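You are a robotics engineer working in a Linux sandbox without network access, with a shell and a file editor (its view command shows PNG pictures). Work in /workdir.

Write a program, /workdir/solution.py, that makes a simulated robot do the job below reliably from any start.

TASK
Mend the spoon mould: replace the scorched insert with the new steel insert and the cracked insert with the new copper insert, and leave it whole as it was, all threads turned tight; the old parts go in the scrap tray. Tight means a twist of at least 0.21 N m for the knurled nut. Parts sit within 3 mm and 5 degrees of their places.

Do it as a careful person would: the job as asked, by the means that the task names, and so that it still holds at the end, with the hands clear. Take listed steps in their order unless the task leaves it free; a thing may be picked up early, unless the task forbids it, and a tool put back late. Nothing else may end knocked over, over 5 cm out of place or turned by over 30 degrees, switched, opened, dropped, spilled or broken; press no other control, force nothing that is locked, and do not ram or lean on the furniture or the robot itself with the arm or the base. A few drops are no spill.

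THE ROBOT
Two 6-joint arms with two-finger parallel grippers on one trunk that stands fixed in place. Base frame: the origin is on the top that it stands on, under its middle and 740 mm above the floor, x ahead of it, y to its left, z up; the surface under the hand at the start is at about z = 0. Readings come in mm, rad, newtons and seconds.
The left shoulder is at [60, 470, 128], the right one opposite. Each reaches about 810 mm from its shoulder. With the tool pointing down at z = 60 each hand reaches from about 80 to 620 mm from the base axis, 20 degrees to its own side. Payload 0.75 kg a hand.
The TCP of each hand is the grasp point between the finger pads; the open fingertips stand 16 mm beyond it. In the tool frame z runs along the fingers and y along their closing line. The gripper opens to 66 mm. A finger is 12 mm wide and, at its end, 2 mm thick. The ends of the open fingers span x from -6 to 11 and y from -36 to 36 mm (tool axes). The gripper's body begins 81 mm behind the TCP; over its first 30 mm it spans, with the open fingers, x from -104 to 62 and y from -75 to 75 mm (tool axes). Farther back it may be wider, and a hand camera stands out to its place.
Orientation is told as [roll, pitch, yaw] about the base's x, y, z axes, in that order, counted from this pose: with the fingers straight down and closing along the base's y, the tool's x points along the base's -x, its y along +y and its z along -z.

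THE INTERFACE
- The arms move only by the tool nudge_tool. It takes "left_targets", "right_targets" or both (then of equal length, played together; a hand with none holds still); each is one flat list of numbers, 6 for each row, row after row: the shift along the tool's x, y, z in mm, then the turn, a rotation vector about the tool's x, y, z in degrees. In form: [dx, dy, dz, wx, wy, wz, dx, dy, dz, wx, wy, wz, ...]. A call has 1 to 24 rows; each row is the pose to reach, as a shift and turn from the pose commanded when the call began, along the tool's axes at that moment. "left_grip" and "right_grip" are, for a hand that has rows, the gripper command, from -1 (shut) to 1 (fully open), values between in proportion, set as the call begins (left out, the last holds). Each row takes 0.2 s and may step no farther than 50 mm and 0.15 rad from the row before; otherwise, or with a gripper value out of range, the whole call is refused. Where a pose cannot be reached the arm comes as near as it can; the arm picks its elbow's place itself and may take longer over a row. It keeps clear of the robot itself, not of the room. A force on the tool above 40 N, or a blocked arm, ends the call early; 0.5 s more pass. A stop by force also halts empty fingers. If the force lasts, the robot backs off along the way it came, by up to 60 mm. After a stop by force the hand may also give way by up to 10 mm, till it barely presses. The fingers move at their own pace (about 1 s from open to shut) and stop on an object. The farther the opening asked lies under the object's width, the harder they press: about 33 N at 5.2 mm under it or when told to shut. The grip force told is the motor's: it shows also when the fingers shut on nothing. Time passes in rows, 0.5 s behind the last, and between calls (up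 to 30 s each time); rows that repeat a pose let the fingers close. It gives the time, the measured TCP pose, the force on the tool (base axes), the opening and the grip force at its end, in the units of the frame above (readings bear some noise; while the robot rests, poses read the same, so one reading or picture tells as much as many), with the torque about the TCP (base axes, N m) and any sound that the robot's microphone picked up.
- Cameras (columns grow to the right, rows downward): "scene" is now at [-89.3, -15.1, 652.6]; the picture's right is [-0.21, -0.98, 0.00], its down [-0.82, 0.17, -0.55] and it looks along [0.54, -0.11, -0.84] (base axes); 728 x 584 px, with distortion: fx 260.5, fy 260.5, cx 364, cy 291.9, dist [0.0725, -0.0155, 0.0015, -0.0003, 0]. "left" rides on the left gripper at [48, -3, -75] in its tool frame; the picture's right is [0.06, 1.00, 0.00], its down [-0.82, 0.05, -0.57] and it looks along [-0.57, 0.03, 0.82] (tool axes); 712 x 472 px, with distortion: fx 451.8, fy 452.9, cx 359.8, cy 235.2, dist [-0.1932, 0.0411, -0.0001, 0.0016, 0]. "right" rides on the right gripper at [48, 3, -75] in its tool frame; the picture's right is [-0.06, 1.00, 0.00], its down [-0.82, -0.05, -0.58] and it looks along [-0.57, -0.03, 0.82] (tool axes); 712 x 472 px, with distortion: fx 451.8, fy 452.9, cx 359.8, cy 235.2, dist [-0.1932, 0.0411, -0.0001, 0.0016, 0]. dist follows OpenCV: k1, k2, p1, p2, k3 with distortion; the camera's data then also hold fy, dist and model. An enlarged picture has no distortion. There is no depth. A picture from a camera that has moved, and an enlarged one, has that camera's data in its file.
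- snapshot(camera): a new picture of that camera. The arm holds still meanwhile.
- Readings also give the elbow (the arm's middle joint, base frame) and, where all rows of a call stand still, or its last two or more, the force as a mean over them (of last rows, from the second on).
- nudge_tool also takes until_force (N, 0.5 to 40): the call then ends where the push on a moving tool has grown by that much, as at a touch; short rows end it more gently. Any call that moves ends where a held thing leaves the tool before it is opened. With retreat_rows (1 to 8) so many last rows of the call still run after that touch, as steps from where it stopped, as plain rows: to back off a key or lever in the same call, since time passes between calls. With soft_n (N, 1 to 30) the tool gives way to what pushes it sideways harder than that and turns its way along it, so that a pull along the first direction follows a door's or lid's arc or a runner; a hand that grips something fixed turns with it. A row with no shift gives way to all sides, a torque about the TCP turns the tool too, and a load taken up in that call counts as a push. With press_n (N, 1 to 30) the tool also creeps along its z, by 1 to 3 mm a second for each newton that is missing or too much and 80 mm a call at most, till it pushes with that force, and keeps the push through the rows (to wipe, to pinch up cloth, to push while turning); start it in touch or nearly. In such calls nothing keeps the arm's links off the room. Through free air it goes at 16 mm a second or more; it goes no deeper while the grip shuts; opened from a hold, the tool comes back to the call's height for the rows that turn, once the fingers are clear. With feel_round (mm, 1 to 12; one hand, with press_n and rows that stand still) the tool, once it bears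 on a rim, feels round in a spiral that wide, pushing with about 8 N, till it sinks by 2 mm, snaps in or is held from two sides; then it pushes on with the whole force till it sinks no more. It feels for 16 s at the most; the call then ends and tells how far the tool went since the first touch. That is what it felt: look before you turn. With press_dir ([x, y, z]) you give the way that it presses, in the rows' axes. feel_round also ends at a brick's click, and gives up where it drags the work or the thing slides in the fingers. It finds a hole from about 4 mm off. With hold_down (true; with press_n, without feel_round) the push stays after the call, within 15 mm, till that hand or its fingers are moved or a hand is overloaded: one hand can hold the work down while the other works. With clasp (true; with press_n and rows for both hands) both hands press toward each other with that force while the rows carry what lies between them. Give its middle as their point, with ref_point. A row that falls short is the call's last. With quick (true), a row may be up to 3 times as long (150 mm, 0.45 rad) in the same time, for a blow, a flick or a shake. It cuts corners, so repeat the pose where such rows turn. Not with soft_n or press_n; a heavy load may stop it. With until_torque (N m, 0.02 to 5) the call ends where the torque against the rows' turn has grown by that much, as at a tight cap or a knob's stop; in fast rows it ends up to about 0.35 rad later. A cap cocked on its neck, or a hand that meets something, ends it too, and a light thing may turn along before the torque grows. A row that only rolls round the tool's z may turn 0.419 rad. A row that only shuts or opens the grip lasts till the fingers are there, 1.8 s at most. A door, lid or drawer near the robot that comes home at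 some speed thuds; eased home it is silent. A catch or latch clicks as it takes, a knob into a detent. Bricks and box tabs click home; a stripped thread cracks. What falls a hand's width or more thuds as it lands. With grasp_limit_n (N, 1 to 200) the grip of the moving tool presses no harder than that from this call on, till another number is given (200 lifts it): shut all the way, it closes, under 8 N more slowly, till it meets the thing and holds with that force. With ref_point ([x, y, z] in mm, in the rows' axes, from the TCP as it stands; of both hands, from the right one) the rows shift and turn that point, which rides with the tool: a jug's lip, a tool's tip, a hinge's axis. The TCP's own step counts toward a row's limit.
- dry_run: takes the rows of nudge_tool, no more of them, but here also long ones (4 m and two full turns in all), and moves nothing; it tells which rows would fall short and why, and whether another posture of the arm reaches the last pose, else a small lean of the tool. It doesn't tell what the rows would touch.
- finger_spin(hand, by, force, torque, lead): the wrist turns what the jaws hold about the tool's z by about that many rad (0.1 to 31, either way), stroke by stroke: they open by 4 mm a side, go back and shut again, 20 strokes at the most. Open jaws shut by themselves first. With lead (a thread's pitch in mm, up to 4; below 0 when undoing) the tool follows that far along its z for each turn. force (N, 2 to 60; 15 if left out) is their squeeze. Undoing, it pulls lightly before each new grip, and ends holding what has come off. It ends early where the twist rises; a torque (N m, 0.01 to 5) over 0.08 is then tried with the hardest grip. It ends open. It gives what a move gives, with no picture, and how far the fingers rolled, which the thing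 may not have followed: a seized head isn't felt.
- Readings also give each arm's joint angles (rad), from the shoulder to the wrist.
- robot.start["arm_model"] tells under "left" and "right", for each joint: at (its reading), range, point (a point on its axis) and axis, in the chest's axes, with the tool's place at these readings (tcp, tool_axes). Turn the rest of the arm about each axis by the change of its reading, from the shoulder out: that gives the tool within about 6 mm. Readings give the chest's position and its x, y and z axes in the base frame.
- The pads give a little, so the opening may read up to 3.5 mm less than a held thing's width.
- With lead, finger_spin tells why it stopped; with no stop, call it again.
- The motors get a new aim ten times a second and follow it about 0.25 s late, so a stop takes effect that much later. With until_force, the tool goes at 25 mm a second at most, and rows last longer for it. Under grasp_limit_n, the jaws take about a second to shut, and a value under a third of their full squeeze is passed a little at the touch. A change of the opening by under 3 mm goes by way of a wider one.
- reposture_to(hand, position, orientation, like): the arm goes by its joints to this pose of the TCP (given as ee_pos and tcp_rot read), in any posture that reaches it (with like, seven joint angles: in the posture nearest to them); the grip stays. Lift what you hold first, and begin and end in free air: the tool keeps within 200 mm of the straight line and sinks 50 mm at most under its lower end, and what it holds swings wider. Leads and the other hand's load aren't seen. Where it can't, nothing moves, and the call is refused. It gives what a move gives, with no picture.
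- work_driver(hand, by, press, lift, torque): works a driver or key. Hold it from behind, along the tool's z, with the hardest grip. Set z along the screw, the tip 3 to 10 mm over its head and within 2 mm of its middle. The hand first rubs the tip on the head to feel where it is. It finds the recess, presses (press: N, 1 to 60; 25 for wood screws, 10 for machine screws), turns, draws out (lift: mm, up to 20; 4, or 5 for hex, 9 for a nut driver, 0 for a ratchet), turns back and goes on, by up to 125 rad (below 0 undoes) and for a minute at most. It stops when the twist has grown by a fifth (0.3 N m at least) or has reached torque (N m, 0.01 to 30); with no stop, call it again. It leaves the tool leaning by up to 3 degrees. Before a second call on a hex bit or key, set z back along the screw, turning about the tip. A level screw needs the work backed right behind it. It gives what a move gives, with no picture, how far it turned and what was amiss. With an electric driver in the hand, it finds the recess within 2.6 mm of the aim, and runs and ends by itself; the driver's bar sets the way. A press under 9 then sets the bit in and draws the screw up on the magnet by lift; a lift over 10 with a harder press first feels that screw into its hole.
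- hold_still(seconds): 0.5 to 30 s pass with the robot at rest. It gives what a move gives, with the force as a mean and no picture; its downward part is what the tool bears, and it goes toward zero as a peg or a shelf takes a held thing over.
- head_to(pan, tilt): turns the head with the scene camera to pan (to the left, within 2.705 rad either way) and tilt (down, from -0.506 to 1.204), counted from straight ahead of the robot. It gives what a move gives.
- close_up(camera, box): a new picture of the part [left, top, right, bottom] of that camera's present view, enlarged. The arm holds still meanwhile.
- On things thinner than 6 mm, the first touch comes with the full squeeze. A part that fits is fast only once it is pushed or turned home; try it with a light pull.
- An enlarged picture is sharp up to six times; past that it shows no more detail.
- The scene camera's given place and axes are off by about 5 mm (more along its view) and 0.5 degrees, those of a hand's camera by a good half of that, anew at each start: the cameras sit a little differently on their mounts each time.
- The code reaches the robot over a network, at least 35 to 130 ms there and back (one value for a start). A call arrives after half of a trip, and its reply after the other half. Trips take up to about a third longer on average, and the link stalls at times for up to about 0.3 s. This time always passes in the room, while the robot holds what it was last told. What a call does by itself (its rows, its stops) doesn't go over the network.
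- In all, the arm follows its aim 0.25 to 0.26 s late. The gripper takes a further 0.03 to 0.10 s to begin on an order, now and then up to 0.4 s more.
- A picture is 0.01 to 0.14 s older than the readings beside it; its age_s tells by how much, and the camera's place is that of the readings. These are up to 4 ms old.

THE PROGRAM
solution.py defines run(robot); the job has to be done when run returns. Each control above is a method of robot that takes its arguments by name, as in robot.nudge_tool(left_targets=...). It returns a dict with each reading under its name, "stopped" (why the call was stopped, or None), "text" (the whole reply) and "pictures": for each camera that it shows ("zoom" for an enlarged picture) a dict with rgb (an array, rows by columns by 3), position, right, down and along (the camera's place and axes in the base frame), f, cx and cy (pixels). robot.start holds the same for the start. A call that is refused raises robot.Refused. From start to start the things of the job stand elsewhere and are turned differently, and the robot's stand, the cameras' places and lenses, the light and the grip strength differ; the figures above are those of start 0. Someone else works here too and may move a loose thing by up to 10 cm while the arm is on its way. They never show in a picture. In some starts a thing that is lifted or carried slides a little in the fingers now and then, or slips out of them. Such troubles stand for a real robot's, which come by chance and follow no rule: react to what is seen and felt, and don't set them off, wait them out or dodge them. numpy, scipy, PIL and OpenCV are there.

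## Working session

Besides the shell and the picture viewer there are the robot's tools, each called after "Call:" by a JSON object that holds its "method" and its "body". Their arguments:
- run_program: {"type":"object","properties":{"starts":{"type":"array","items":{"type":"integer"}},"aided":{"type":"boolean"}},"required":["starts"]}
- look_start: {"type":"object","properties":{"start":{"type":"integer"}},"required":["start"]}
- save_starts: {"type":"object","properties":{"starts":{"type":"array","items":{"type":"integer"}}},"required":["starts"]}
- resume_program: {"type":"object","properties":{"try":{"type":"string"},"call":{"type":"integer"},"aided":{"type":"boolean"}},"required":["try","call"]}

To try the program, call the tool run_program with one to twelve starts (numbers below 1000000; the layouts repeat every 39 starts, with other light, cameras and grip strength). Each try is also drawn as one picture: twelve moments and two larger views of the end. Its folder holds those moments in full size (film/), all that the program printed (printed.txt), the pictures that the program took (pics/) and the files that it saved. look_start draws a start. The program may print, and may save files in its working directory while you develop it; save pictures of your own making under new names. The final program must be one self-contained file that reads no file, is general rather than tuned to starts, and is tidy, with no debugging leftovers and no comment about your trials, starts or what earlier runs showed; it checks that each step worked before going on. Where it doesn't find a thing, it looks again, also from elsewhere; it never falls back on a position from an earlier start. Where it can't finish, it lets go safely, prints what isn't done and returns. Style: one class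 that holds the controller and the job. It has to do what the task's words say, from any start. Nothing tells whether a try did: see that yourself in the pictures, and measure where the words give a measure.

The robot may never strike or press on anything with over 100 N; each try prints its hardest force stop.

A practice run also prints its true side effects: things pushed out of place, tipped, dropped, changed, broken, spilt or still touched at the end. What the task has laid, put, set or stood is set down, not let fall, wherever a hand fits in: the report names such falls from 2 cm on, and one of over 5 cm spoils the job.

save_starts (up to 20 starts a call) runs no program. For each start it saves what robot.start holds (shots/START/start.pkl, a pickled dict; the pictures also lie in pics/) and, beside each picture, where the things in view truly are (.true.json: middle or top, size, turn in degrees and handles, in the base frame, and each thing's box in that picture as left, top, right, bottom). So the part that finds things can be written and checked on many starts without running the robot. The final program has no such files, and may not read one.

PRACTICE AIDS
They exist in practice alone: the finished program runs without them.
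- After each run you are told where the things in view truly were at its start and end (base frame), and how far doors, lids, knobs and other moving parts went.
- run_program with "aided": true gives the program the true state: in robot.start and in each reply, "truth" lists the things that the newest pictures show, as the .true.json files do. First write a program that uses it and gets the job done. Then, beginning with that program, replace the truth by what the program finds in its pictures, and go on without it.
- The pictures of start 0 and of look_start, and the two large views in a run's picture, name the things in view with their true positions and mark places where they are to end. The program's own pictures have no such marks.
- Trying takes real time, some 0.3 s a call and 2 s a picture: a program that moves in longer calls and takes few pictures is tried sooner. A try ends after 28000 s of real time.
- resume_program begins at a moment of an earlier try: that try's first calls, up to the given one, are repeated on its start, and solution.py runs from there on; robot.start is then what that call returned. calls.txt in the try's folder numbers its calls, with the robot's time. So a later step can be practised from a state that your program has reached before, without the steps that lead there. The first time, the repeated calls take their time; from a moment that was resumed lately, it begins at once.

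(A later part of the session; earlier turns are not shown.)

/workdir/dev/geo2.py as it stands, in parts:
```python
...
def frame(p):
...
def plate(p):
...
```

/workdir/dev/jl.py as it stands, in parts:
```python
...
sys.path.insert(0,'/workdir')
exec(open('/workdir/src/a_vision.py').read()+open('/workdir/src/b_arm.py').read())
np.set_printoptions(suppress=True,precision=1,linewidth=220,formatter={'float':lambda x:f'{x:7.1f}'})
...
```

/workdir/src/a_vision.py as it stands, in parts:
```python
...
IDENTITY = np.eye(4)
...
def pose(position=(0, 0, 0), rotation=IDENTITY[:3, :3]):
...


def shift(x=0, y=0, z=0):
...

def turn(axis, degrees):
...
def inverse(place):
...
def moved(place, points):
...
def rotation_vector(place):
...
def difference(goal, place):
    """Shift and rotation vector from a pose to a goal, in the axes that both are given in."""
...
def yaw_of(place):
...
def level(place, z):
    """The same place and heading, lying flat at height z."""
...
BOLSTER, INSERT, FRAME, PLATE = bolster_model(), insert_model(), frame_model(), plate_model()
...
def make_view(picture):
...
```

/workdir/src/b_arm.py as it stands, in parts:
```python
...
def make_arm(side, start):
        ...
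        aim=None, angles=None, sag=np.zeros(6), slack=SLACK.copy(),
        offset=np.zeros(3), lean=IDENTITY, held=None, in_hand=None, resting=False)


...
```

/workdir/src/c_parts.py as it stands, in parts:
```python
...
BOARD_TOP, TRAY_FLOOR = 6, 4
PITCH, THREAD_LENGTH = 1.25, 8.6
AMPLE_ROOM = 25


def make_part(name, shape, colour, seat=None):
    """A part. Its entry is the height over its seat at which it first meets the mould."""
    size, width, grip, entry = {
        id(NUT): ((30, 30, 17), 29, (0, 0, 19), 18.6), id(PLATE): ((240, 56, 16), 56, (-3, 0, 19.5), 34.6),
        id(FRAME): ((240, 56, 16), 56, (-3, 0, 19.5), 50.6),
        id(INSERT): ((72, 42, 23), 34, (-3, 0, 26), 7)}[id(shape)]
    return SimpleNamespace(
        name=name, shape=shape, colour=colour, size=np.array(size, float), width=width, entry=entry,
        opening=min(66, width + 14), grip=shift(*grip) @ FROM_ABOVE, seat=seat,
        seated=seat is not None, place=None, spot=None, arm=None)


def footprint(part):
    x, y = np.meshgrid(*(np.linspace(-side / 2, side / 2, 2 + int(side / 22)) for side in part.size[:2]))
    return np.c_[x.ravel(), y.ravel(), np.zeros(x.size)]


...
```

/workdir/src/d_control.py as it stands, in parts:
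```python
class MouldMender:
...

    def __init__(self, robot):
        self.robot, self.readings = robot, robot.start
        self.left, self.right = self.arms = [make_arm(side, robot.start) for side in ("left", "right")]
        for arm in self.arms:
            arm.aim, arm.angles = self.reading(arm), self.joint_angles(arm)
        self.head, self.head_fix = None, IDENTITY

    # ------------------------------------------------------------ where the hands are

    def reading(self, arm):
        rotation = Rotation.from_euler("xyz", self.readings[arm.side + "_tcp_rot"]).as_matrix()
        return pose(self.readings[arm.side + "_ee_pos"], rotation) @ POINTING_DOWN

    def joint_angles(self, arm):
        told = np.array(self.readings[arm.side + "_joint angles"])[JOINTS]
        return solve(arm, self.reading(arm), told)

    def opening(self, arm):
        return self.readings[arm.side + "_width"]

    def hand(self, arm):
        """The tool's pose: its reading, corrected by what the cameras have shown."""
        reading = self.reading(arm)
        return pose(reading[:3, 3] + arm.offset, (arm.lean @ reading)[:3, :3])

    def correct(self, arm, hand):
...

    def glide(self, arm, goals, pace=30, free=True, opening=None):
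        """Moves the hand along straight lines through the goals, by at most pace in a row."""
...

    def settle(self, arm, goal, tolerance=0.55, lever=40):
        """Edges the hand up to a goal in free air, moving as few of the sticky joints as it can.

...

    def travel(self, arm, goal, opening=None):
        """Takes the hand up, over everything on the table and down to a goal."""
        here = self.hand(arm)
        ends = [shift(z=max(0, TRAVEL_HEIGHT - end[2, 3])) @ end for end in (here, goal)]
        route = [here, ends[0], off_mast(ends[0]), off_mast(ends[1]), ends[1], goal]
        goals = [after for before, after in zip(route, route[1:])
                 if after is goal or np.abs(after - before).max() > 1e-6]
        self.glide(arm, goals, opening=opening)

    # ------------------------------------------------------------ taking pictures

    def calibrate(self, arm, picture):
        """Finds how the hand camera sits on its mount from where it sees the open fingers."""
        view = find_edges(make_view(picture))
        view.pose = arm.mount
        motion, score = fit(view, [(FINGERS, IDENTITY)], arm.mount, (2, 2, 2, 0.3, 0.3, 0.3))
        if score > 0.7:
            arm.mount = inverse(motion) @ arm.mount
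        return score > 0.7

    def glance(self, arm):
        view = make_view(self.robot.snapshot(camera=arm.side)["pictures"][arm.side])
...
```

View /workdir/dev/m.png

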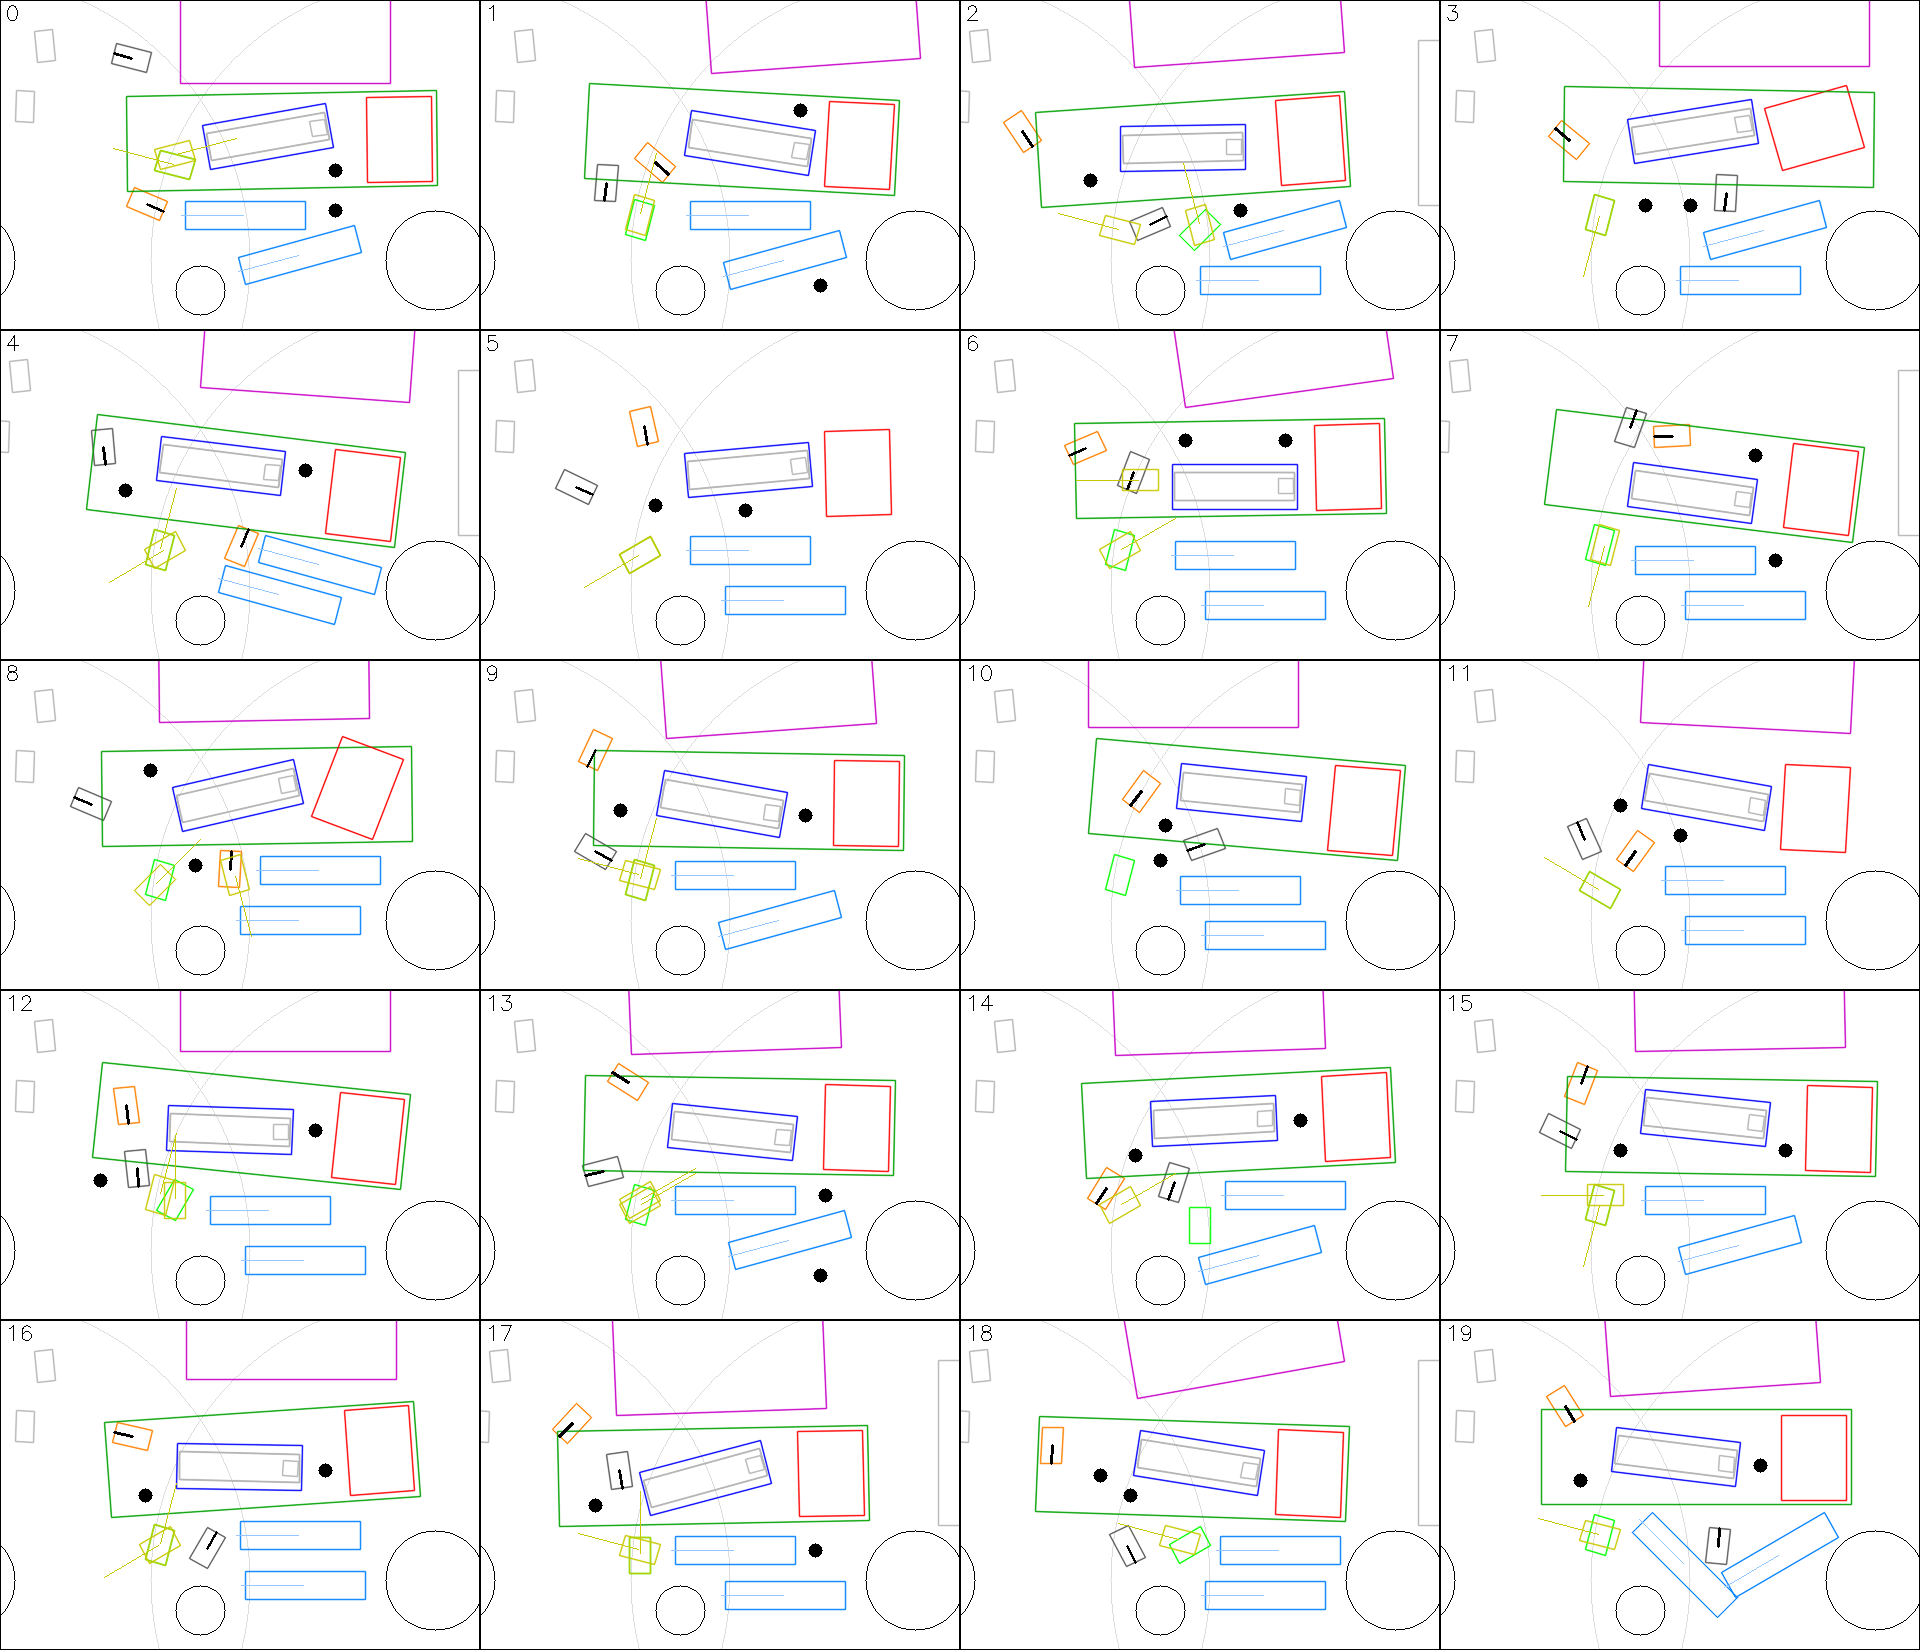

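```bash
cd /workdir && python - <<'EOF'
d=open('src/d_control.py').read()
old=d[d.index('    def __init__(self, robot):'):d.index('    # ------------------------------------------------------------ where the hands are')]
d=d.replace(old,'''    def __init__(self, robot):
        self.robot, self.readings = robot, robot.start
        self.left, self.right = self.arms = [make_arm(side, robot.start) for side in ("left", "right")]
        for arm in self.arms:
            arm.aim, arm.angles = self.reading(arm), self.joint_angles(arm)
        self.head, self.head_fix = None, IDENTITY
        self.mould = self.board = None
        self.tray = make_part("scrap tray", TRAY, "red")
        self.nuts = [make_part(f"{side} nut", NUT, "black", shift(x, 0, 61) @ turn("z", outward))
                     for side, x, outward in (("left", -102, 180), ("right", 102, 0))]
        self.plate = make_part("sprue plate", PLATE, "blue", shift(z=45))
        self.frame = make_part("retainer frame", FRAME, "grey", shift(z=29))
        self.scorched = make_part("scorched insert", INSERT, "brown", shift(-43, 0, 22))
        self.cracked = make_part("cracked insert", INSERT, "grey", shift(43, 0, 22))
        self.steel = make_part("steel insert", INSERT, "grey")
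        self.copper = make_part("copper insert", INSERT, "copper")
        self.parts = [*self.nuts, self.plate, self.frame, self.scorched, self.cracked, self.steel,
                      self.copper]
        self.relay = []

''')
d=d.replace('''        reading = self.reading(arm)
        return pose(reading[:3, 3] + arm.offset, (arm.lean @ reading)[:3, :3])
''','''        return as_true(arm, self.reading(arm))
''')
old=d[d.index('    def glide(self'):d.index('    def settle(self')]
d=d.replace(old,'''    def glide(self, arm, goal, pace=12, free=True):
        self.drive(arm, plan(arm, [goal], pace), free)

    def feel(self, arm, path, lag=5):
        """Steps through joint angles, up or down, until the hand is left that far behind.

        Returns whether it got through.
        """
        for angles in path:
            self.drive(arm, [angles], free=False)
            if abs(forward(arm, angles)[0][2, 3] - self.reading(arm)[2, 3]) > lag:
                return False
        return True

    def relax(self, arm):
        """Takes the command back to where the arm is, so that it no longer pushes."""
        arm.angles = self.joint_angles(arm)
        self.drive(arm, [arm.angles], free=False)

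''')
old=d[d.index('    def travel(self'):d.index('    # ------------------------------------------------------------ taking pictures')]
d=d.replace(old,'''    def travel(self, arm, goal, opening=None):
        """Takes the hand up, over everything on the table and down to a goal."""
        if goal is not arm.rest:
            self.rest(self.left if arm is self.right else self.right)
        arm.resting = False
        here = self.hand(arm)
        route = [here, goal]
        if np.linalg.norm(difference(goal, here) * [1, 1, 0, 0, 0, 150]) > 25:
            ends = [shift(z=max(0, TRAVEL_HEIGHT - end[2, 3])) @ end for end in route]
            route[1:1] = [ends[0], off_mast(ends[0]), off_mast(ends[1]), ends[1]]
        goals = [after for before, after in zip(route, route[1:]) if np.abs(after - before).max() > 1e-6]
        self.drive(arm, plan(arm, goals, 30), True, opening)

    def rest(self, *arms):
        """Takes arms out of the way of each other and of the head's camera."""
        for arm in arms:
            if not arm.resting:
                self.travel(arm, arm.rest)
                arm.resting = True

''')
open('src/d_control.py','w').write(d)
c=open('src/c_parts.py').read()
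old=c[c.index('def make_part('):c.index('def footprint(')]
c=c.replace(old,'''def make_part(name, shape, colour, seat=None):
    """A loose thing; one with a seat, given in the mould's frame, starts out in it.

    Its entry is the height over the seat at which it first meets the mould.
    """
    size, width, grip, entry = next(values for kind, *values in (
        (NUT, (30, 30, 17), 29, (0, 0, 19), 18.6), (INSERT, (72, 42, 23), 34, (-3, 0, 26), 7),
        (PLATE, (240, 56, 16), 56, (-3, 0, 19.5), 34.6), (FRAME, (240, 56, 16), 56, (-3, 0, 19.5), 50.6),
        (TRAY, (130, 170, 30), 0, (0, 0, 0), 0)) if kind is shape)
    return SimpleNamespace(
        name=name, shape=shape, colour=colour, size=np.array(size, float), width=width, entry=entry,
        opening=min(66, width + 14), grip=shift(*grip) @ FROM_ABOVE, seat=seat,
        seated=seat is not None, place=None, spot=None, arm=None)


''')
open('src/c_parts.py','w').write(c)
EOF
cat > src/e_job.py <<'EOF'

    # ------------------------------------------------------------ seeing where things are

    def pieces(self, but=None):
        """The shapes of the mould as far as it is put together."""
        return [(BOLSTER, self.mould), *((part.shape, part.place) for part in self.parts
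                                         if part.seated and part is not but)]

    def loose(self, but=None):
        held = [arm.held for arm in self.arms]
        return [part for part in self.parts if not part.seated and part.place is not None
                and not any(part is other for other in (but, *held))]

    def held_pieces(self, arm):
        return [(arm.held.shape, self.hand(arm) @ arm.in_hand)] if arm.held else []

    def place_mould(self, place):
        for part in self.parts:
            if part.seated:
                part.place = place @ (part.seat if self.mould is None else inverse(self.mould) @ part.place)
        self.mould = place

    def match_mould(self, view, pivot, spread, screens, tries=2000):
        """Moves the view's camera to where the mould is seen from. Returns how well it fits."""
        motion, score = fit(view, self.pieces(), pivot, spread, screens, tries)
        if score > 0.45:
            view.pose = inverse(motion) @ view.pose
        return score

    def sight(self, arm):
        """Corrects the hand's pose from how its camera sees the mould. Returns the view."""
        view, hand = self.glance(arm), self.hand(arm)
        if arm.held:
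            self.check_grip(arm, view)
            if arm.held.size[0] > 200:
                return self.sight_from_head(arm)
        spread, tries = ((2, 2, 2, 1, 1, 1), 2000) if arm.sighted else ((6, 6, 6, 3, 3, 3), 20000)
        score = self.match_mould(view, pose(hand[:3, 3]), spread, self.held_pieces(arm), tries)
        arm.sighted = score > 0.55
        require(arm.sighted, "the mould is not where it was")
        self.correct(arm, view.pose @ inverse(arm.mount))
        return view

    def sight_from_head(self, arm):
        """The same for a hand whose camera sees little but the long part that it holds."""
        view, hand = self.scan(moved(self.mould, (0, 0, 60)), 175), self.hand(arm)
        held, gripper = self.held_pieces(arm), [(GRIPPER, hand)]
        score = self.match_mould(view, self.mould, (2, 2, 1, 0.2, 0.2, 0.3), held + gripper)
        require(score > 0.45, "the mould is not where it was")
        motion, score = fit(view, held, held[0][1], (2, 2, 1.5, 0.5, 0.5, 0.7), gripper)
        require(score > 0.45, f"the {arm.held.name} is not seen over the mould")
        self.correct(arm, motion @ hand)
        return view

    def check_grip(self, arm, view):
        """Makes sure that the part is still held, and finds how it lies in the fingers."""
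        part, hand = arm.held, self.hand(arm)
        require(self.holds(arm, part), f"the {part.name} has slipped out")
        place = hand @ arm.in_hand
        for spread in ((1, 0.7, 1, 0.7, 1.5, 0.7), (4, 1, 4, 1, 8, 1)):
            motion, score = fit(view, [(part.shape, place)], hand, spread)
            if score > 0.55:
                break
        require(score > 0.4, f"the {part.name} is not seen in the hand")
        arm.in_hand = inverse(hand) @ motion @ place

    def holds(self, arm, part):
        return part.width - 5 < self.opening(arm) < part.width + 4

    def observe(self, arm, part, near):
        """Measures a part's pose with the hand's camera, against the mould if it sits in it."""
        if part.seated:
            view, spread = self.sight(arm), (1, 1, 0.5, 0.5, 0.5, 0.5)
            if part.shape is NUT:
                spread = (0.4, 0.4, 4, 0.3, 0.3, 0.1)
        else:
            view, spread = self.glance(arm), (1.5, 1.5, 1.5, 2, 2, 1) if near else (7, 7, 4, 3, 3, 3)
        if part.shape is NUT:
            spread = (*spread[:5], 0.01)
        motion, score = fit(view, [(part.shape, part.place)], part.place @ shift(z=part.size[2] / 2),
                            spread, self.pieces(part) + self.held_pieces(arm), 2000 if near else 8000)
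        require(score > 0.5, f"the {part.name} is not where it was")
        part.place = motion @ part.place

    # ------------------------------------------------------------ searching

    def survey(self):
        """Finds the mould, the board, the tray and the new inserts, and sights both hands."""
        for arm in self.arms:
            self.rest(arm)
            arm.calibrated = arm.calibrated or self.calibrate(arm)
        self.readings = self.robot.head_to(pan=-0.1, tilt=1.0)
        self.head = make_view(self.robot.snapshot(camera="scene")["pictures"]["scene"])
        self.find_mould()
        view = self.scan(*TABLE_VIEWS[0])
        boards = [(*fit(view, [(BOARD, guess)], guess, (3, 3, 1, 0.3, 0.3, 1), self.pieces()), guess)
                  for guess in sweep(view, BOARD, BOARD_TOP, 0, "green", 3)]
        require(boards, "the board is not found")
        motion, _, guess = max(boards, key=lambda board: board[1])
        self.board = level(motion @ guess, 0)
        for part in (self.tray, self.steel, self.copper):
            self.locate(part)
        for part in self.parts:
            part.arm = self.right
        for nut in self.nuts:
            nut.arm = min(self.arms, key=lambda arm: distance_from(arm, nut.place))
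            hand = self.mould @ nut.seat @ nut.grip
            roll = wrist_roll(nut.arm, hand)[1]
            nut.seat = nut.seat @ turn("z", np.degrees(np.clip(roll, -2.6, 2.6) - roll))
            nut.place = self.mould @ nut.seat
        for arm, nut in zip(self.arms, self.nuts):
            self.travel(arm, self.mould @ shift(*nut.seat[:3, 3] * [1.3, 0, 2.3])
                        @ turn("z", yaw_of(nut.seat)) @ FROM_ABOVE)
            self.sight(arm)

    def views(self, near=None):
        """Pictures to search, each with whether it is the head's; the hands look last."""
        self.rest(*self.arms)
        for centre, reach in ([] if near is None else [(near[:3, 3], 200)]) + TABLE_VIEWS:
            yield self.scan(centre, reach), True
        for arm, side in ((self.right, -1), (self.left, 1)):
            for x, y, yaw in ((380, 200, 0), (200, 260, 90), (380, 60, 0), (260, 40, 90)):
                self.travel(arm, shift(x, side * y, 200) @ turn("z", side * yaw) @ FROM_ABOVE)
                yield self.glance(arm), False

    def find_mould(self):
        """Finds the mould, and tilts and lifts the head's camera so that it stands on the board."""
        shape, top, floor, colour = ((PLATE, 16, 51, "blue") if self.plate.seated
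                                     else (BOLSTER, 21, BOARD_TOP, "grey"))
        for view, from_head in self.views(self.mould):
            for guess in sweep(view, shape, top, floor, colour, 3):
                self.place_mould(level(guess @ turn("z", 180 * (guess[1, 0] > 0)), BOARD_TOP))
                close = self.scan(moved(self.mould, (0, 0, 45)), 175) if from_head else view
                motion, score = fit(close, self.pieces(), self.mould, (3, 3, 4, 0.5, 0.5, 1.5), tries=4000)
                if score > 0.55:
                    seen = motion @ self.mould
                    self.place_mould(level(seen, BOARD_TOP))
                    if from_head:
                        self.head_fix = self.mould @ inverse(seen) @ self.head_fix
                    for arm in self.arms:
                        arm.sighted = False
                    return
        raise RuntimeError("the mould is not found")

    def recognise(self, view, part, guess):
        """How well a part fits the picture near a guess, in its colour, and the pose found."""
        results = []
        for spin in (0, 180) if part.shape is INSERT else (0,):
            place = guess @ turn("z", spin)
            tilt = 5 if part.shape is INSERT else 2
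            motion, score = fit(view, [(part.shape, place)], place @ shift(z=part.size[2] / 2),
                                (3, 3, 2, tilt, tilt, 3), self.pieces(part))
            results.append((score, motion @ place))
        score, place = max(results, key=lambda result: result[0])
        if part.shape is not TRAY:
            score *= min(1, colour_share(view, part.colour, place, part.size * 0.9 + [0, 0, part.size[2] * 0.1]) + 0.1)
        return score, place

    def locate(self, part):
        """Searches for a loose thing that is not known to be anywhere."""
        taken = [obstacle(self.mould, (110, 30), 0), obstacle(IDENTITY, (0, 0), 0, 55),
                 *(obstacle(pose(arm.shoulder), (0, 0), 0, 100) for arm in self.arms),
                 *(obstacle(other.place, other.size[:2] / 2, 0) for other in self.loose(part))]
        for view, from_head in self.views(part.place):
            guesses = sweep(view, part.shape, part.size[2], 3 + 3 * (part.shape is TRAY), part.colour, 10)
            found = [self.recognise(view, part, guess) for guess in guesses
                     if min(gap(guess[:3, 3], block) for block in taken) > 0]
            found = sorted((item for item in found if item[0] > 0.4), key=lambda item: -item[0])[:3]
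            if from_head:
                found = [self.recognise(self.scan(place[:3, 3], 160 + 40 * (part.size[0] > 100)), part, place)
                         for _, place in found]
            score, place = max(found, key=lambda item: item[0], default=(0, None))
            if score > 0.62:
                if part.shape is not INSERT and part.place is not None and place[:, 0] @ part.place[:, 0] < 0:
                    place = place @ turn("z", 180)
                part.place = place
                return
        raise RuntimeError(f"the {part.name} is not found")

    def review(self):
        """Makes sure that the loose parts still lie where they did."""
        self.rest(*self.arms)
        for part in self.loose():
            score, _ = self.recognise(self.scan(part.place[:3, 3], 160 + 40 * (part.size[0] > 100)), part, part.place)
            if score < 0.55:
                self.locate(part)

    def identify_inserts(self):
        """Tells the scorched insert from the cracked one, and which way round each lies."""
        self.rest(*self.arms)
        view = self.scan(moved(self.mould, (0, 0, 30)), 175)
        require(self.match_mould(view, self.mould, (2, 2, 1, 0.2, 0.2, 0.3), ()) > 0.5, "the mould is not where it was")
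        pockets = []
        for part in (self.scorched, self.cracked):
            spins = {spin: fit(view, [(INSERT, part.place @ turn("z", spin))], part.place,
                               (1, 1, 0.3, 0.3, 0.3, 0.5), self.pieces(part))[1] for spin in (0, 180)}
            pockets.append((colour_share(view, "brown", part.place, (64, 34, 23)),
                            part.seat @ turn("z", max(spins, key=spins.get))))
        pockets.sort(key=lambda pocket: -pocket[0])
        require(pockets[0][0] > pockets[1][0] + 0.2, "neither insert looks scorched")
        for old, new, (_, seat) in zip((self.scorched, self.cracked), (self.steel, self.copper), pockets):
            old.seat, old.place, new.seat = seat, self.mould @ seat, seat
            old.grip = new.grip = turn("z", yaw_of(seat)) @ new.grip

    # ------------------------------------------------------------ making room

    def obstacles(self, but=None, reserved=True):
        blocks = fixed_obstacles(self.arms, self.mould, self.tray.place, self.board)
        for part in self.loose(but):
            blocks += blocks_of(part, part.place)
        for part in self.parts:
            if reserved and part.spot is not None and part is not but:
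                blocks += blocks_of(part, part.spot)
        return blocks

    def best_spot(self, part, holds, blocks, near):
        spots, room = free_spots(part, holds, blocks, self.board)
        if not len(spots):
            return None, 0
        best = np.argmax(room - effort(spots, near))
        return spots[best], room[best]

    def make_room(self):
        """Reserves spots for handing inserts over, for the plate and for the frame.

        A new insert that leaves too little room for the two is moved.
        """
        self.plate.spot = self.frame.spot = None
        holds = [(arm, self.steel.grip) for arm in self.arms]
        spot, _ = self.best_spot(self.steel, holds, self.obstacles(), shift(150, 150))
        self.relay = [] if spot is None else blocks_of(self.steel, spot)
        for blocks in (self.obstacles(), fixed_obstacles(self.arms, self.mould, self.tray.place, self.board)):
            spots = free_spots(self.plate, [(self.right, self.plate.grip)], blocks + self.relay, self.board)
            self.plate.spot, self.frame.spot, room = best_pair(self.plate, *spots, self.mould)
            if room > 14:
                break
        require(room > 0, "there is no room for the plate and the frame")
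        reserved = blocks_of(self.plate, self.plate.spot) + blocks_of(self.frame, self.frame.spot)
        for part in self.loose():
            if clearance(part.place[None], footprint(part), reserved)[0] < 10:
                self.park(self.pick(part))

    # ------------------------------------------------------------ handling parts

    def choose_grasp(self, part):
        """The arm and the spin of the grip to take a part with; its own if there is room."""
        if part.seated:
            return part.arm, 0
        spins = np.arange(0, 360, 30 if part.shape is NUT else 180)
        hands = np.array([part.place @ turn("z", spin) @ part.grip for spin in spins])
        options = []
        for arm in self.arms:
            room = np.minimum(hand_room(arm, hands, part.opening, self.obstacles(part, False)), AMPLE_ROOM)
            direct = (arm is part.arm) & ((spins == 0) | (part.shape is NUT)) & (room > 0)
            worth = room + 100 * direct - 0.5 * np.abs(wrist_roll(arm, hands)[1])
            options.append((worth.max(), arm, spins[np.argmax(worth)]))
        _, arm, spin = max(options, key=lambda option: option[0])
        if part.shape is NUT:
            part.place, spin = part.place @ turn("z", spin), 0
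        return arm, spin

    def approach(self, arm, part, spin=0):
        """Brings the open fingers round a part, looking at it from far and from near."""
        grip = turn("z", spin) @ part.grip
        self.travel(arm, part.place @ grip @ shift(17, 0, -60), part.opening)
        self.observe(arm, part, near=False)
        self.glide(arm, part.place @ grip @ shift(z=-27))
        self.observe(arm, part, near=True)
        self.settle(arm, part.place @ grip @ shift(z=-22), 1.5)
        self.glide(arm, part.place @ grip, pace=6)
        self.settle(arm, part.place @ grip, 0.8)

    def grasp(self, arm, part):
        self.send(arm, [arm.aim], opening=0)
        self.send(arm, [arm.aim] * 2)
        require(self.holds(arm, part), f"the fingers did not close on the {part.name}")
        arm.angles = self.joint_angles(arm)

    def take(self, arm, part):
        """Lifts the grasped part clear of where it lies."""
        arm.held, arm.in_hand, arm.empty_sag = part, inverse(self.hand(arm)) @ part.place, arm.sag
        rise = 18 + (part.entry - (inverse(self.mould @ part.seat) @ part.place)[2, 3] if part.seated else 0)
        way = part.place if part.seated else IDENTITY
        lifted = self.feel(arm, plan(arm, [shift(*way[:3, 2] * rise) @ self.hand(arm)], 6), lag=14)
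        require(lifted, f"the {part.name} is stuck")
        part.seated = False
        self.check_grip(arm, self.glance(arm))

    def pick(self, part):
        """Picks a part up, and returns the arm that holds it."""
        for arm in self.arms:
            if arm.held is part:
                return arm
        arm, spin = self.choose_grasp(part)
        self.approach(arm, part, spin)
        if part.seated and part.shape is NUT:
            self.unscrew(arm, part)
        else:
            self.grasp(arm, part)
        self.take(arm, part)
        return arm

    def fetch(self, part):
        """Gets a part into its own arm the right way round, by way of the table if it must."""
        for _ in range(3):
            arm = self.pick(part)
            askew = rotation_vector(arm.in_hand @ part.grip)
            if arm is part.arm and np.linalg.norm(askew) < 0.2:
                return arm
            self.park(arm)
        raise RuntimeError(f"the {part.name} can't be taken the right way round")

    def release(self, arm):
        part = arm.held
        self.relax(arm)
        part.place = self.hand(arm) @ arm.in_hand
        self.send(arm, [arm.aim], opening=part.opening)
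        arm.held, arm.sag = None, arm.empty_sag
        arm.angles = self.joint_angles(arm)
        self.glide(arm, self.hand(arm) @ shift(z=-40), pace=8)

    def set_down(self, arm, spot):
        """Puts the held part down on a spot and makes sure that it lies there."""
        part = arm.held
        self.travel(arm, shift(z=25) @ spot @ inverse(arm.in_hand))
        self.check_grip(arm, self.glance(arm))
        self.glide(arm, shift(z=10) @ spot @ inverse(arm.in_hand))
        self.feel(arm, plan(arm, [shift(z=-14) @ spot @ inverse(arm.in_hand)], 3), lag=4)
        height = (self.hand(arm) @ arm.in_hand)[2, 3] - spot[2, 3]
        require(abs(height) < 8, f"the {part.name} met something where it was to lie")
        self.release(arm)
        self.observe(arm, part, near=False)

    def park(self, arm):
        """Puts the held part on a free spot, from which its own arm can take it again."""
        part, near = arm.held, self.hand(arm) @ arm.in_hand
        holds = [(arm, inverse(arm.in_hand)), (part.arm, part.grip)]
        near = shift(x=-100) @ near if part.spot is None else part.spot
        spot, room = self.best_spot(part, holds, self.obstacles(part) + self.relay, near)
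        if room < 14:
            spot, room = self.best_spot(part, holds, self.obstacles(part), near)
        if room < 5:
            spot, room = self.best_spot(part, holds, self.obstacles(part, False), near)
        require(room > 0, f"there is no room for the {part.name}")
        self.set_down(arm, spot)
        part.spot = None

    def height_over_seat(self, part, place):
        """The highest that the middle of either end of a part is over its seat."""
        ends = np.outer([-1, 1], [part.size[0] / 2, 0, 0])
        return moved(inverse(self.mould @ part.seat) @ place, ends)[:, 2].max()

    def enter(self, arm, part):
        """Lines the held part up over its seat and slips it in. Returns whether it went in."""
        mouth = self.mould @ part.seat @ shift(z=part.entry)
        lever = max(10, part.size[0] / 2)
        self.glide(arm, poised(arm, mouth @ inverse(arm.in_hand), 10))
        self.settle(arm, poised(arm, mouth @ inverse(arm.in_hand), 7), 1.0, lever)
        self.sight(arm)
        self.settle(arm, poised(arm, mouth @ inverse(arm.in_hand), 6), 0.55, lever)
        step = shoulder_step(arm, arm.angles, -3)
        self.feel(arm, [arm.angles + count * step for count in range(2, 6)])
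        self.check_grip(arm, self.glance(arm))
        return self.height_over_seat(part, self.hand(arm) @ arm.in_hand) < part.entry - 3

    def seat(self, part):
        """Puts a part into its seat in the mould; a nut comes to rest where the thread begins."""
        arm = self.fetch(part)
        seat = self.mould @ part.seat
        home = THREAD_LENGTH if part.shape is NUT else 0
        self.travel(arm, seat @ shift(0, 0, part.entry + 22) @ inverse(arm.in_hand) @ shift(x=-12 * (part.shape is NUT)))
        self.sight(arm)
        for _ in range(6):
            if self.enter(arm, part):
                self.feel(arm, plan(arm, [seat @ shift(z=home - 9) @ inverse(arm.in_hand)], 4))
                self.check_grip(arm, self.glance(arm))
                if self.height_over_seat(part, self.hand(arm) @ arm.in_hand) < home + 2.5:
                    break
            self.relax(arm)
            self.glide(arm, shift(z=part.entry + 12 - self.height_over_seat(part, self.hand(arm) @ arm.in_hand))
                       @ self.hand(arm), pace=6, free=False)
            self.check_grip(arm, self.glance(arm))
        else:
            raise RuntimeError(f"the {part.name} does not go into its seat")
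        self.release(arm)
        part.seated, part.place = True, seat @ shift(z=home)
        self.glide(arm, part.place @ part.grip @ shift(17, 0, -60))
        self.observe(arm, part, near=False)

    # ------------------------------------------------------------ the nuts

    def roll(self, arm, end, rise=0, opening=None, pace=0.41, **options):
        """Turns the wrist alone until it is at the end, counted clockwise from its middle."""
        sense = -np.sign(arm.axes[5, 2])
        start, before = arm.angles[5] * sense, arm.aim
        count = int(abs(end - start) / pace) + 1
        aims = [before @ shift(z=-rise * share) @ turn("z", np.degrees((end - start) * share))
                for share in np.arange(1, count + 1) / count]
        stopped = self.send(arm, aims + aims[-1:], opening, **options)
        arm.angles = self.joint_angles(arm)
        if stopped:
            arm.aim = before @ turn("z", np.degrees(arm.angles[5] * sense - start))
        return stopped

    def regrip(self, arm, nut, end):
        """Lets go of the nut, winds the wrist back to the end and takes hold again."""
        self.send(arm, [arm.aim], opening=nut.width + 11)
        require(not self.roll(arm, end), "the wrist was stopped")
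        place = nut.place @ turn("z", yaw_of(self.hand(arm)) - yaw_of(nut.place))
        self.settle(arm, place @ nut.grip, 1.0, 5)
        self.grasp(arm, nut)

    def unscrew(self, arm, nut):
        """Turns a nut off its thread, and ends holding it."""
        seat = self.mould @ nut.seat
        for _ in range(14):
            self.regrip(arm, nut, ROLL_LIMIT)
            require(not self.roll(arm, -ROLL_LIMIT, STROKE), f"the {nut.name} does not turn")
            height = (inverse(seat) @ nut.place)[2, 3]
            nut.place = seat @ shift(z=min(height + STROKE, THREAD_LENGTH))
            if height + STROKE > THREAD_LENGTH:
                nut.place = nut.place @ turn("z", yaw_of(self.hand(arm)) - yaw_of(nut.place))
                return

    # ------------------------------------------------------------ the job

    def take_off(self, part):
        if part.seated and part.shape is not NUT:
            self.review()
        self.park(self.pick(part))

    def scrap(self, part):
        """Lays an old insert into its half of the tray."""
        arm = self.pick(part)
        side = 32 if part is self.scorched else -32
        spots = np.array([self.tray.place @ shift(0, side, TRAY_FLOOR) @ turn("z", spin) for spin in (0, 180)])
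        hands = spots @ inverse(arm.in_hand)
        spin = 180 * np.argmin(np.abs(wrist_roll(arm, hands)[1]))
        self.travel(arm, shift(z=100) @ hands[spin // 180])
        self.observe(arm, self.tray, near=False)
        spot = level(self.tray.place, BOARD_TOP) @ shift(0, side, TRAY_FLOOR) @ turn("z", spin)
        self.set_down(arm, spot)

    def tighten(self, nut):
        pass

    def inspect(self):
        self.rest(*self.arms)

    def steps(self):
        left, right = self.nuts
        return [("finding the things", self.survey, None), ("making room", self.make_room, None),
                *((f"taking off the {part.name}", self.take_off, part)
                  for part in (left, right, self.plate, self.frame)),
                ("telling the inserts apart", self.identify_inserts, None),
                ("scrapping the scorched insert", self.scrap, self.scorched),
                ("fitting the steel insert", self.seat, self.steel),
                ("scrapping the cracked insert", self.scrap, self.cracked),
                *((f"fitting the {part.name}", self.seat, part)
                  for part in (self.copper, self.frame, self.plate, left, right)),
                *((f"tightening the {nut.name}", self.tighten, nut) for nut in self.nuts),
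                ("the last check", self.inspect, None)]

    def attempt(self, name, step, part):
        step(*[part] * (part is not None))
        return True

    def mend(self):
        steps = self.steps()
        while steps and self.attempt(*steps[0]):
            del steps[0]
        print("Not done: " + ", ".join(name for name, _, _ in steps) if steps else "The mould is mended.")


def run(robot):
    MouldMender(robot).mend()
EOF
python - <<'EOF'
d=open('/workdir/src/d_control.py').read()
d=d.replace('''    def calibrate(self, arm, picture):
        """Finds how the hand camera sits on its mount from where it sees the open fingers."""
        view = find_edges(make_view(picture))
''','''    def calibrate(self, arm):
        """Finds how the hand camera sits on its mount from where it sees the open fingers."""
        view = find_edges(make_view(self.robot.snapshot(camera=arm.side)["pictures"][arm.side]))
''')
open('/workdir/src/d_control.py','w').write(d)
b=open('/workdir/src/b_arm.py').read()
b=b.replace("offset=np.zeros(3), lean=IDENTITY, held=None, in_hand=None, resting=False)","empty_sag=None, offset=np.zeros(3), lean=IDENTITY, calibrated=False, sighted=False,\n        resting=False, held=None, in_hand=None)")
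open('/workdir/src/b_arm.py','w').write(b)
c=open('/workdir/src/c_parts.py').read()
c=c.replace('''PITCH, THREAD_LENGTH = 1.25, 8.6
''','''TABLE_VIEWS = [((240, -70, 0), 480), ((270, 130, 0), 300), ((240, -260, 0), 300)]
PITCH, THREAD_LENGTH = 1.25, 8.6
STROKE = PITCH * ROLL_LIMIT / np.pi
''')
open('/workdir/src/c_parts.py','w').write(c)
EOF
cat runs/008_start6/printed.txt | cut -c1-220 | head -40; cat runs/007_start6/printed.txt | cut -c1-200 | tail -30
```

```text
2 go [ 265.1 -252.2  124.6] true [ 264.4 -253.6  123.2] 92.5 [261.0, -253.1, 126.1] [  -3.6   -2.9 -151.2] F [1.3, 1.9, -7.0] T [0.21, -0.13, 0.03] w 29.0 14.8 None
3 roll 2.60 n=7 sim 1.9 real 3.4 q7=-0.316 94.4 [261.5, -253.8, 128.6] [ 4.6  0.5 60.7] F [-0.2, 1.1, -7.7] T [0.12, -0.21, -0.01] w 29.0 14.6 None
5 go [ 160 -330  120] true [ 163.3 -326.   123.8] 96.0 [159.9, -325.5, 126.7] [ 3.8 -2.6 57. ] F [7.2, 6.8, 0.2] T [0.19, -0.21, 0.0] w 29.0 15.0 None
7 go [ 160 -330   30] true [ 159.3 -330.5   28.4] 98.1 [155.9, -330.0, 31.3] [ 4.  -1.  57.6] F [-3.1, -1.8, 4.3] T [-0.2, 0.15, 0.02] w 29.0 14.7 None
8 go [ 160 -330    8] true [ 160.4 -329.5   15.7] 100.0 [157.0, -329.0, 18.6] [ 4.2 -1.1 57.4] F [-1.1, -0.2, 0.5] T [0.05, -0.29, 0.03] w 29.0 15.5 stopped in row 6 (right hand): the force on the tool changed by as much
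9 grip 101.1 [151.3, -324.8, 19.3] [ 5.4 -1.1 56.1] F [-10.4, 6.9, 11.5] T [-0.19, 0.09, -0.26] w 47.8 0.1 None
10 go [ 160 -330   60] true [ 161.3 -335.1   53.9] 102.1 [157.9, -334.6, 56.8] [ 4.2 -0.2 57.4] F [0.2, 1.6, -7.6] T [0.17, -0.05, -0.05] w 50.0 0.0 None
[([266.0, -47.0, 75.0], -90.0, [67.0, 84.0]), ([160.0, -331.0, 9.0], -80.0, [0.0, 17.0])]
12 go [ 160 -330  120] true [ 161.2 -330.7  118.9] 103.3 [157.8, -330.2, 121.8] [ 4.2 -0.3 57.4] F [2.8, 1.9, -7.2] T [0.23, -0.07, 0.01] w 50.0 0.1 None
15 go [267. -47. 111.] true [266.8 -44.1 109.8] 108.2 [263.4, -43.6, 112.7] [  1.4   4.3 -32. ] F [2.8, 4.0, 4.2] T [-0.3, 0.08, 0.03] w 50.0 0.0 None
look 0.79 true [266.9 -41.3 106.8] [  1.1  -0.1 -30.5] dp [ 3.5  2.3 -5.9] [-2.5  -3.57  1.48]
17 grip 109.4 [263.4, -43.7, 111.6] [  1.5   4.2 -32. ] F [1.7, 4.6, 3.4] T [-0.21, 0.17, 0.01] w 42.0 0.1 None
20 go [267. -47.  87.] true [267.  -47.3  86.5] 112.1 [263.5, -49.6, 92.4] [  0.2   4.5 -31.4] F [-1.1, 0.1, 4.2] T [-0.24, 0.07, 0.04] w 42.0 0.1 None
21 roll 1.31 n=4 sim 1.5 real 2.0 q7=2.911 113.6 [264.1, -49.7, 91.3] [  -4.2    1.4 -106.1] F [0.6, 1.4, 4.3] T [-0.21, 0.13, 0.03] w 39.0 0.0 None
22 roll -5.83 n=14 sim 4.0 real 16.6 q7=-2.896 117.6 [264.0, -49.5, 91.6] [  -4.5   -0.6 -133.3] F [-0.4, 1.0, 4.3] T [0.01, 0.08, -0.05] w 27.5 17.9 None
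23 roll 5.82 n=14 sim 3.8 real 6.9 q7=2.894 121.4 [263.8, -50.8, 90.6] [  -4.2    1.2 -105. ] F [-2.0, -4.1, 0.3] T [0.0, 0.07, -0.04] w 39.5 0.1 None
24 roll -5.81 n=14 sim 4.1 real 19.8 q7=-2.89 125.5 [263.0, -50.4, 91.4] [  -4.3   -1.  -133.4] F [-2.2, -1.0, 6.0] T [0.29, -0.09, -0.07] w 28.2 19.6 None
25 roll 5.81 n=14 sim 3.8 real 6.4 q7=2.887 129.3 [263.3, -50.7, 90.3] [  -4.2    1.2 -104.6] F [-2.1, -4.5, 0.7] T [0.0, -0.06, 0.03] w 39.2 0.1 None
26 roll -5.81 n=14 sim 4.1 real 18.2 q7=-2.896 133.4 [262.9, -50.2, 91.3] [  -4.3   -1.2 -133.1] F [1.7, 4.2, 7.0] T [-0.1, -0.08, -0.03] w 28.8 25.2 None
27 roll 5.82 n=14 sim 3.8 real 6.4 q7=2.902 137.2 [263.2, -50.7, 89.7] [  -4.3    1.  -105.5] F [-1.4, -1.8, 1.1] T [-0.06, -0.06, 0.0] w 38.8 0.1 None
28 roll -5.82 n=14 sim 4.0 real 16.7 q7=-2.894 141.2 [262.9, -50.1, 91.0] [  -4.3   -1.2 -133.2] F [0.6, 1.9, 4.4] T [0.07, -0.05, -0.02] w 27.0 15.9 None
29 roll 5.81 n=14 sim 3.7 real 6.1 q7=2.894 144.9 [263.9, -50.7, 90.5] [  -4.3    0.9 -105. ] F [-0.2, -0.3, 1.4] T [-0.12, 0.03, 0.02] w 39.0 0.1 None
30 roll -5.81 n=14 sim 4.0 real 17.5 q7=-2.892 148.9 [262.8, -50.4, 91.7] [  -4.3   -1.3 -133.3] F [-0.1, 1.4, 5.8] T [0.22, -0.08, -0.07] w 28.5 25.4 None
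31 roll 5.81 n=14 sim 3.7 real 6.1 q7=2.892 152.6 [263.6, -50.7, 91.8] [  -4.3    0.9 -104.9] F [-1.6, -1.8, -0.2] T [0.04, -0.06, 0.01] w 38.5 0.1 None
32 roll -5.81 n=14 sim 4.0 real 16.8 q7=-2.894 156.6 [263.5, -49.9, 92.6] [  -4.4   -1.1 -133.3] F [-0.4, -2.4, 0.0] T [0.2, -0.15, -0.04] w 27.5 16.5 None
33 roll 5.81 n=14 sim 3.7 real 5.8 q7=2.892 160.3 [264.0, -50.6, 92.7] [  -4.4    0.9 -104.9] F [-2.1, -3.1, -1.1] T [0.19, -0.13, -0.01] w 38.5 0.0 None
34 roll -5.81 n=14 sim 4.0 real 18.3 q7=-2.89 164.3 [263.5, -50.1, 93.2] [  -4.2   -1.3 -133.4] F [-1.0, 0.1, 0.0] T [0.25, -0.06, -0.05] w 28.2 20.0 None
35 go [267.  -47.8 122.3] true [266.6 -49.8 107.6] 166.3 [263.1, -52.1, 113.5] [  -3.7   -3.1 -132.7] F [-0.2, 3.6, -5.6] T [0.16, -0.07, -0.01] w 28.5 19.5 None
36 roll 2.92 n=8 sim 2.2 real 3.5 q7=0.009 168.5 [263.3, -52.3, 114.7] [ 4.2  2.1 60.9] F [-0.2, 0.6, -6.2] T [0.19, -0.24, -0.02] w 28.5 18.9 None
37 go [ 200 -290  120] true [ 198.1 -285.3  124.6] 170.9 [194.6, -287.6, 130.5] [ 4.5 -2.  57.6] F [5.6, 8.7, -0.3] T [0.16, -0.22, -0.06] w 28.5 19.8 None
39 go [ 200 -290   30] true [ 199.4 -291.7   27.7] 173.2 [195.9, -294.0, 33.6] [ 4.4  0.  58.6] F [-2.2, -2.0, 4.3] T [-0.15, 0.17, 0.02] w 28.5 19.6 None
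40 go [ 200 -290    8] true [ 198.8 -292.    21.5] 174.4 [195.3, -294.3, 27.4] [ 4.5  0.7 58.6] F [3.5, 3.2, -6.2] T [0.18, -0.15, -0.02] w 28.5 19.0 stopped in row 3 (right hand): the force on the tool changed by as muc
41 grip 175.5 [194.8, -294.5, 27.6] [ 4.6  0.8 58.5] F [2.7, 5.1, -4.7] T [0.16, -0.22, 0.01] w 50.2 0.0 None
42 go [ 200 -290   60] true [ 198.2 -292.2   56.4] 176.5 [194.7, -294.5, 62.3] [ 4.8  1.5 58.6] F [1.6, -0.3, -8.3] T [0.17, -0.1, 0.0] w 50.5 0.1 None
[([198.0, -297.0, 9.0], -87.0, [0.0, 17.0]), ([160.0, -331.0, 9.0], -80.0, [0.0, 17.0])]
44 go [ 200 -290  120] true [ 200.2 -290.5  118.7] 177.7 [196.7, -292.8, 124.6] [ 4.8  1.5 58.6] F [2.2, 1.3, -6.7] T [0.21, -0.09, -0.01] w 50.5 0.1 None
45 grip 178.7 [196.8, -292.9, 125.9] [ 4.8  1.5 58.6] F [1.8, 2.0, -6.5] T [0.19, -0.14, -0.03] w 66.0 0.0 None
48 go [ 267. -189.  141.] true [ 268.6 -187.4  140.6] 181.8 [265.1, -189.7, 146.5] [ 3.4 -2.5 88.5] F [2.6, 2.2, 3.8] T [-0.21, 0.12, 0.04] w 66.0 0.2 None
look 0.82 true [ 269.4 -187.4  143. ] [-0.1  0.5 90.2] dp [ 4.3  2.3 -3.5] [-3.05 -3.46  1.65]
53 go [ 267. -149.  101.] true [ 267.6 -146.5  100.1] 184.5 [263.3, -148.8, 103.6] [ 3.5 -3.1 88.2] F [-0.5, -1.3, 2.4] T [-0.21, 0.13, 0.01] w 66.0 0.2 None
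1 roll 5.79 n=14 sim 3.5 real 3.7 q7=2.892 61.6 [261.2, -252.2, 86.9] [-4.300e+00  1.000e-01 -1.237e+02] F [0.5, -0.3, -0.9] T [-0.09, 0.14, 0.05] w 38.5 0.0 None
2 roll -5.81 n=14 sim 3.9 real 8.8 q7=-2.901 65.5 [264.0, -250.5, 89.0] [  -3.9   -1.4 -151.6] F [3.2, 4.7, 0.2] T [-0.03, -0.22, -0.06] w 27.2 8.1 None
[([267.0, -47.0, 75.0], -90.0, [67.0, 84.0]), ([267.0, -251.0, 80.0], 142.0, [71.0, 88.0])]
4 roll 5.82 n=14 sim 3.8 real 4.8 q7=2.906 69.3 [262.7, -251.3, 88.7] [  -4.2    0.2 -124.3] F [2.0, 1.3, 0.0] T [-0.14, 0.12, -0.01] w 38.2 0.1 None
5 roll -5.83 n=14 sim 3.9 real 10.9 q7=-2.897 73.2 [262.9, -250.7, 90.1] [  -3.9   -1.7 -151.9] F [2.8, 4.6, -2.7] T [0.02, -0.3, -0.01] w 28.5 14.4 None
[([267.0, -47.0, 75.0], -90.0, [67.0, 84.0]), ([267.0, -251.0, 81.0], 111.0, [73.0, 90.0])]
7 roll 5.82 n=14 sim 3.9 real 4.2 q7=2.89 77.1 [262.5, -251.2, 90.3] [  -4.3    0.2 -123.6] F [3.3, 3.8, 0.7] T [-0.14, 0.09, 0.0] w 37.5 0.0 None
8 roll -5.81 n=14 sim 3.7 real 10.0 q7=-2.887 80.8 [262.6, -251.1, 90.8] [  -3.9   -1.8 -152.4] F [1.9, 2.9, 0.4] T [0.09, -0.29, -0.09] w 28.5 15.7 None
[([266.0, -47.0, 75.0], -90.0, [67.0, 84.0]), ([267.0, -251.0, 82.0], 85.0, [74.0, 91.0])]
10 pull 82.0 [259.8, -252.6, 94.0] [  -3.9   -3.  -151.6] F [0.6, 4.1, -19.3] T [0.26, -0.19, -0.09] w 27.2 11.1 None
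11 back 82.7 [260.0, -252.3, 93.7] [  -4.    -2.6 -151.6] F [0.5, 1.4, 10.3] T [-0.24, 0.29, -0.04] w 27.5 10.2 None
12 roll 5.82 n=14 sim 3.8 real 3.8 q7=2.906 86.5 [262.6, -251.7, 91.6] [  -4.2    0.2 -124.3] F [2.9, 2.6, 0.6] T [-0.23, 0.16, 0.02] w 38.5 0.1 None
13 roll -5.83 n=14 sim 3.9 real 12.5 q7=-2.896 90.4 [261.8, -251.2, 92.4] [  -3.9   -1.8 -151.8] F [1.1, 2.3, 0.2] T [-0.02, 0.06, -0.03] w 29.0 15.0 None
[([266.0, -47.0, 75.0], -90.0, [67.0, 84.0]), ([267.0, -251.0, 83.0], 71.0, [74.0, 92.0])]
15 pull 91.4 [261.8, -251.8, 97.6] [  -3.7   -2.6 -151.3] F [1.4, 4.7, -9.8] T [0.17, -0.29, -0.01] w 29.0 14.7 None
```

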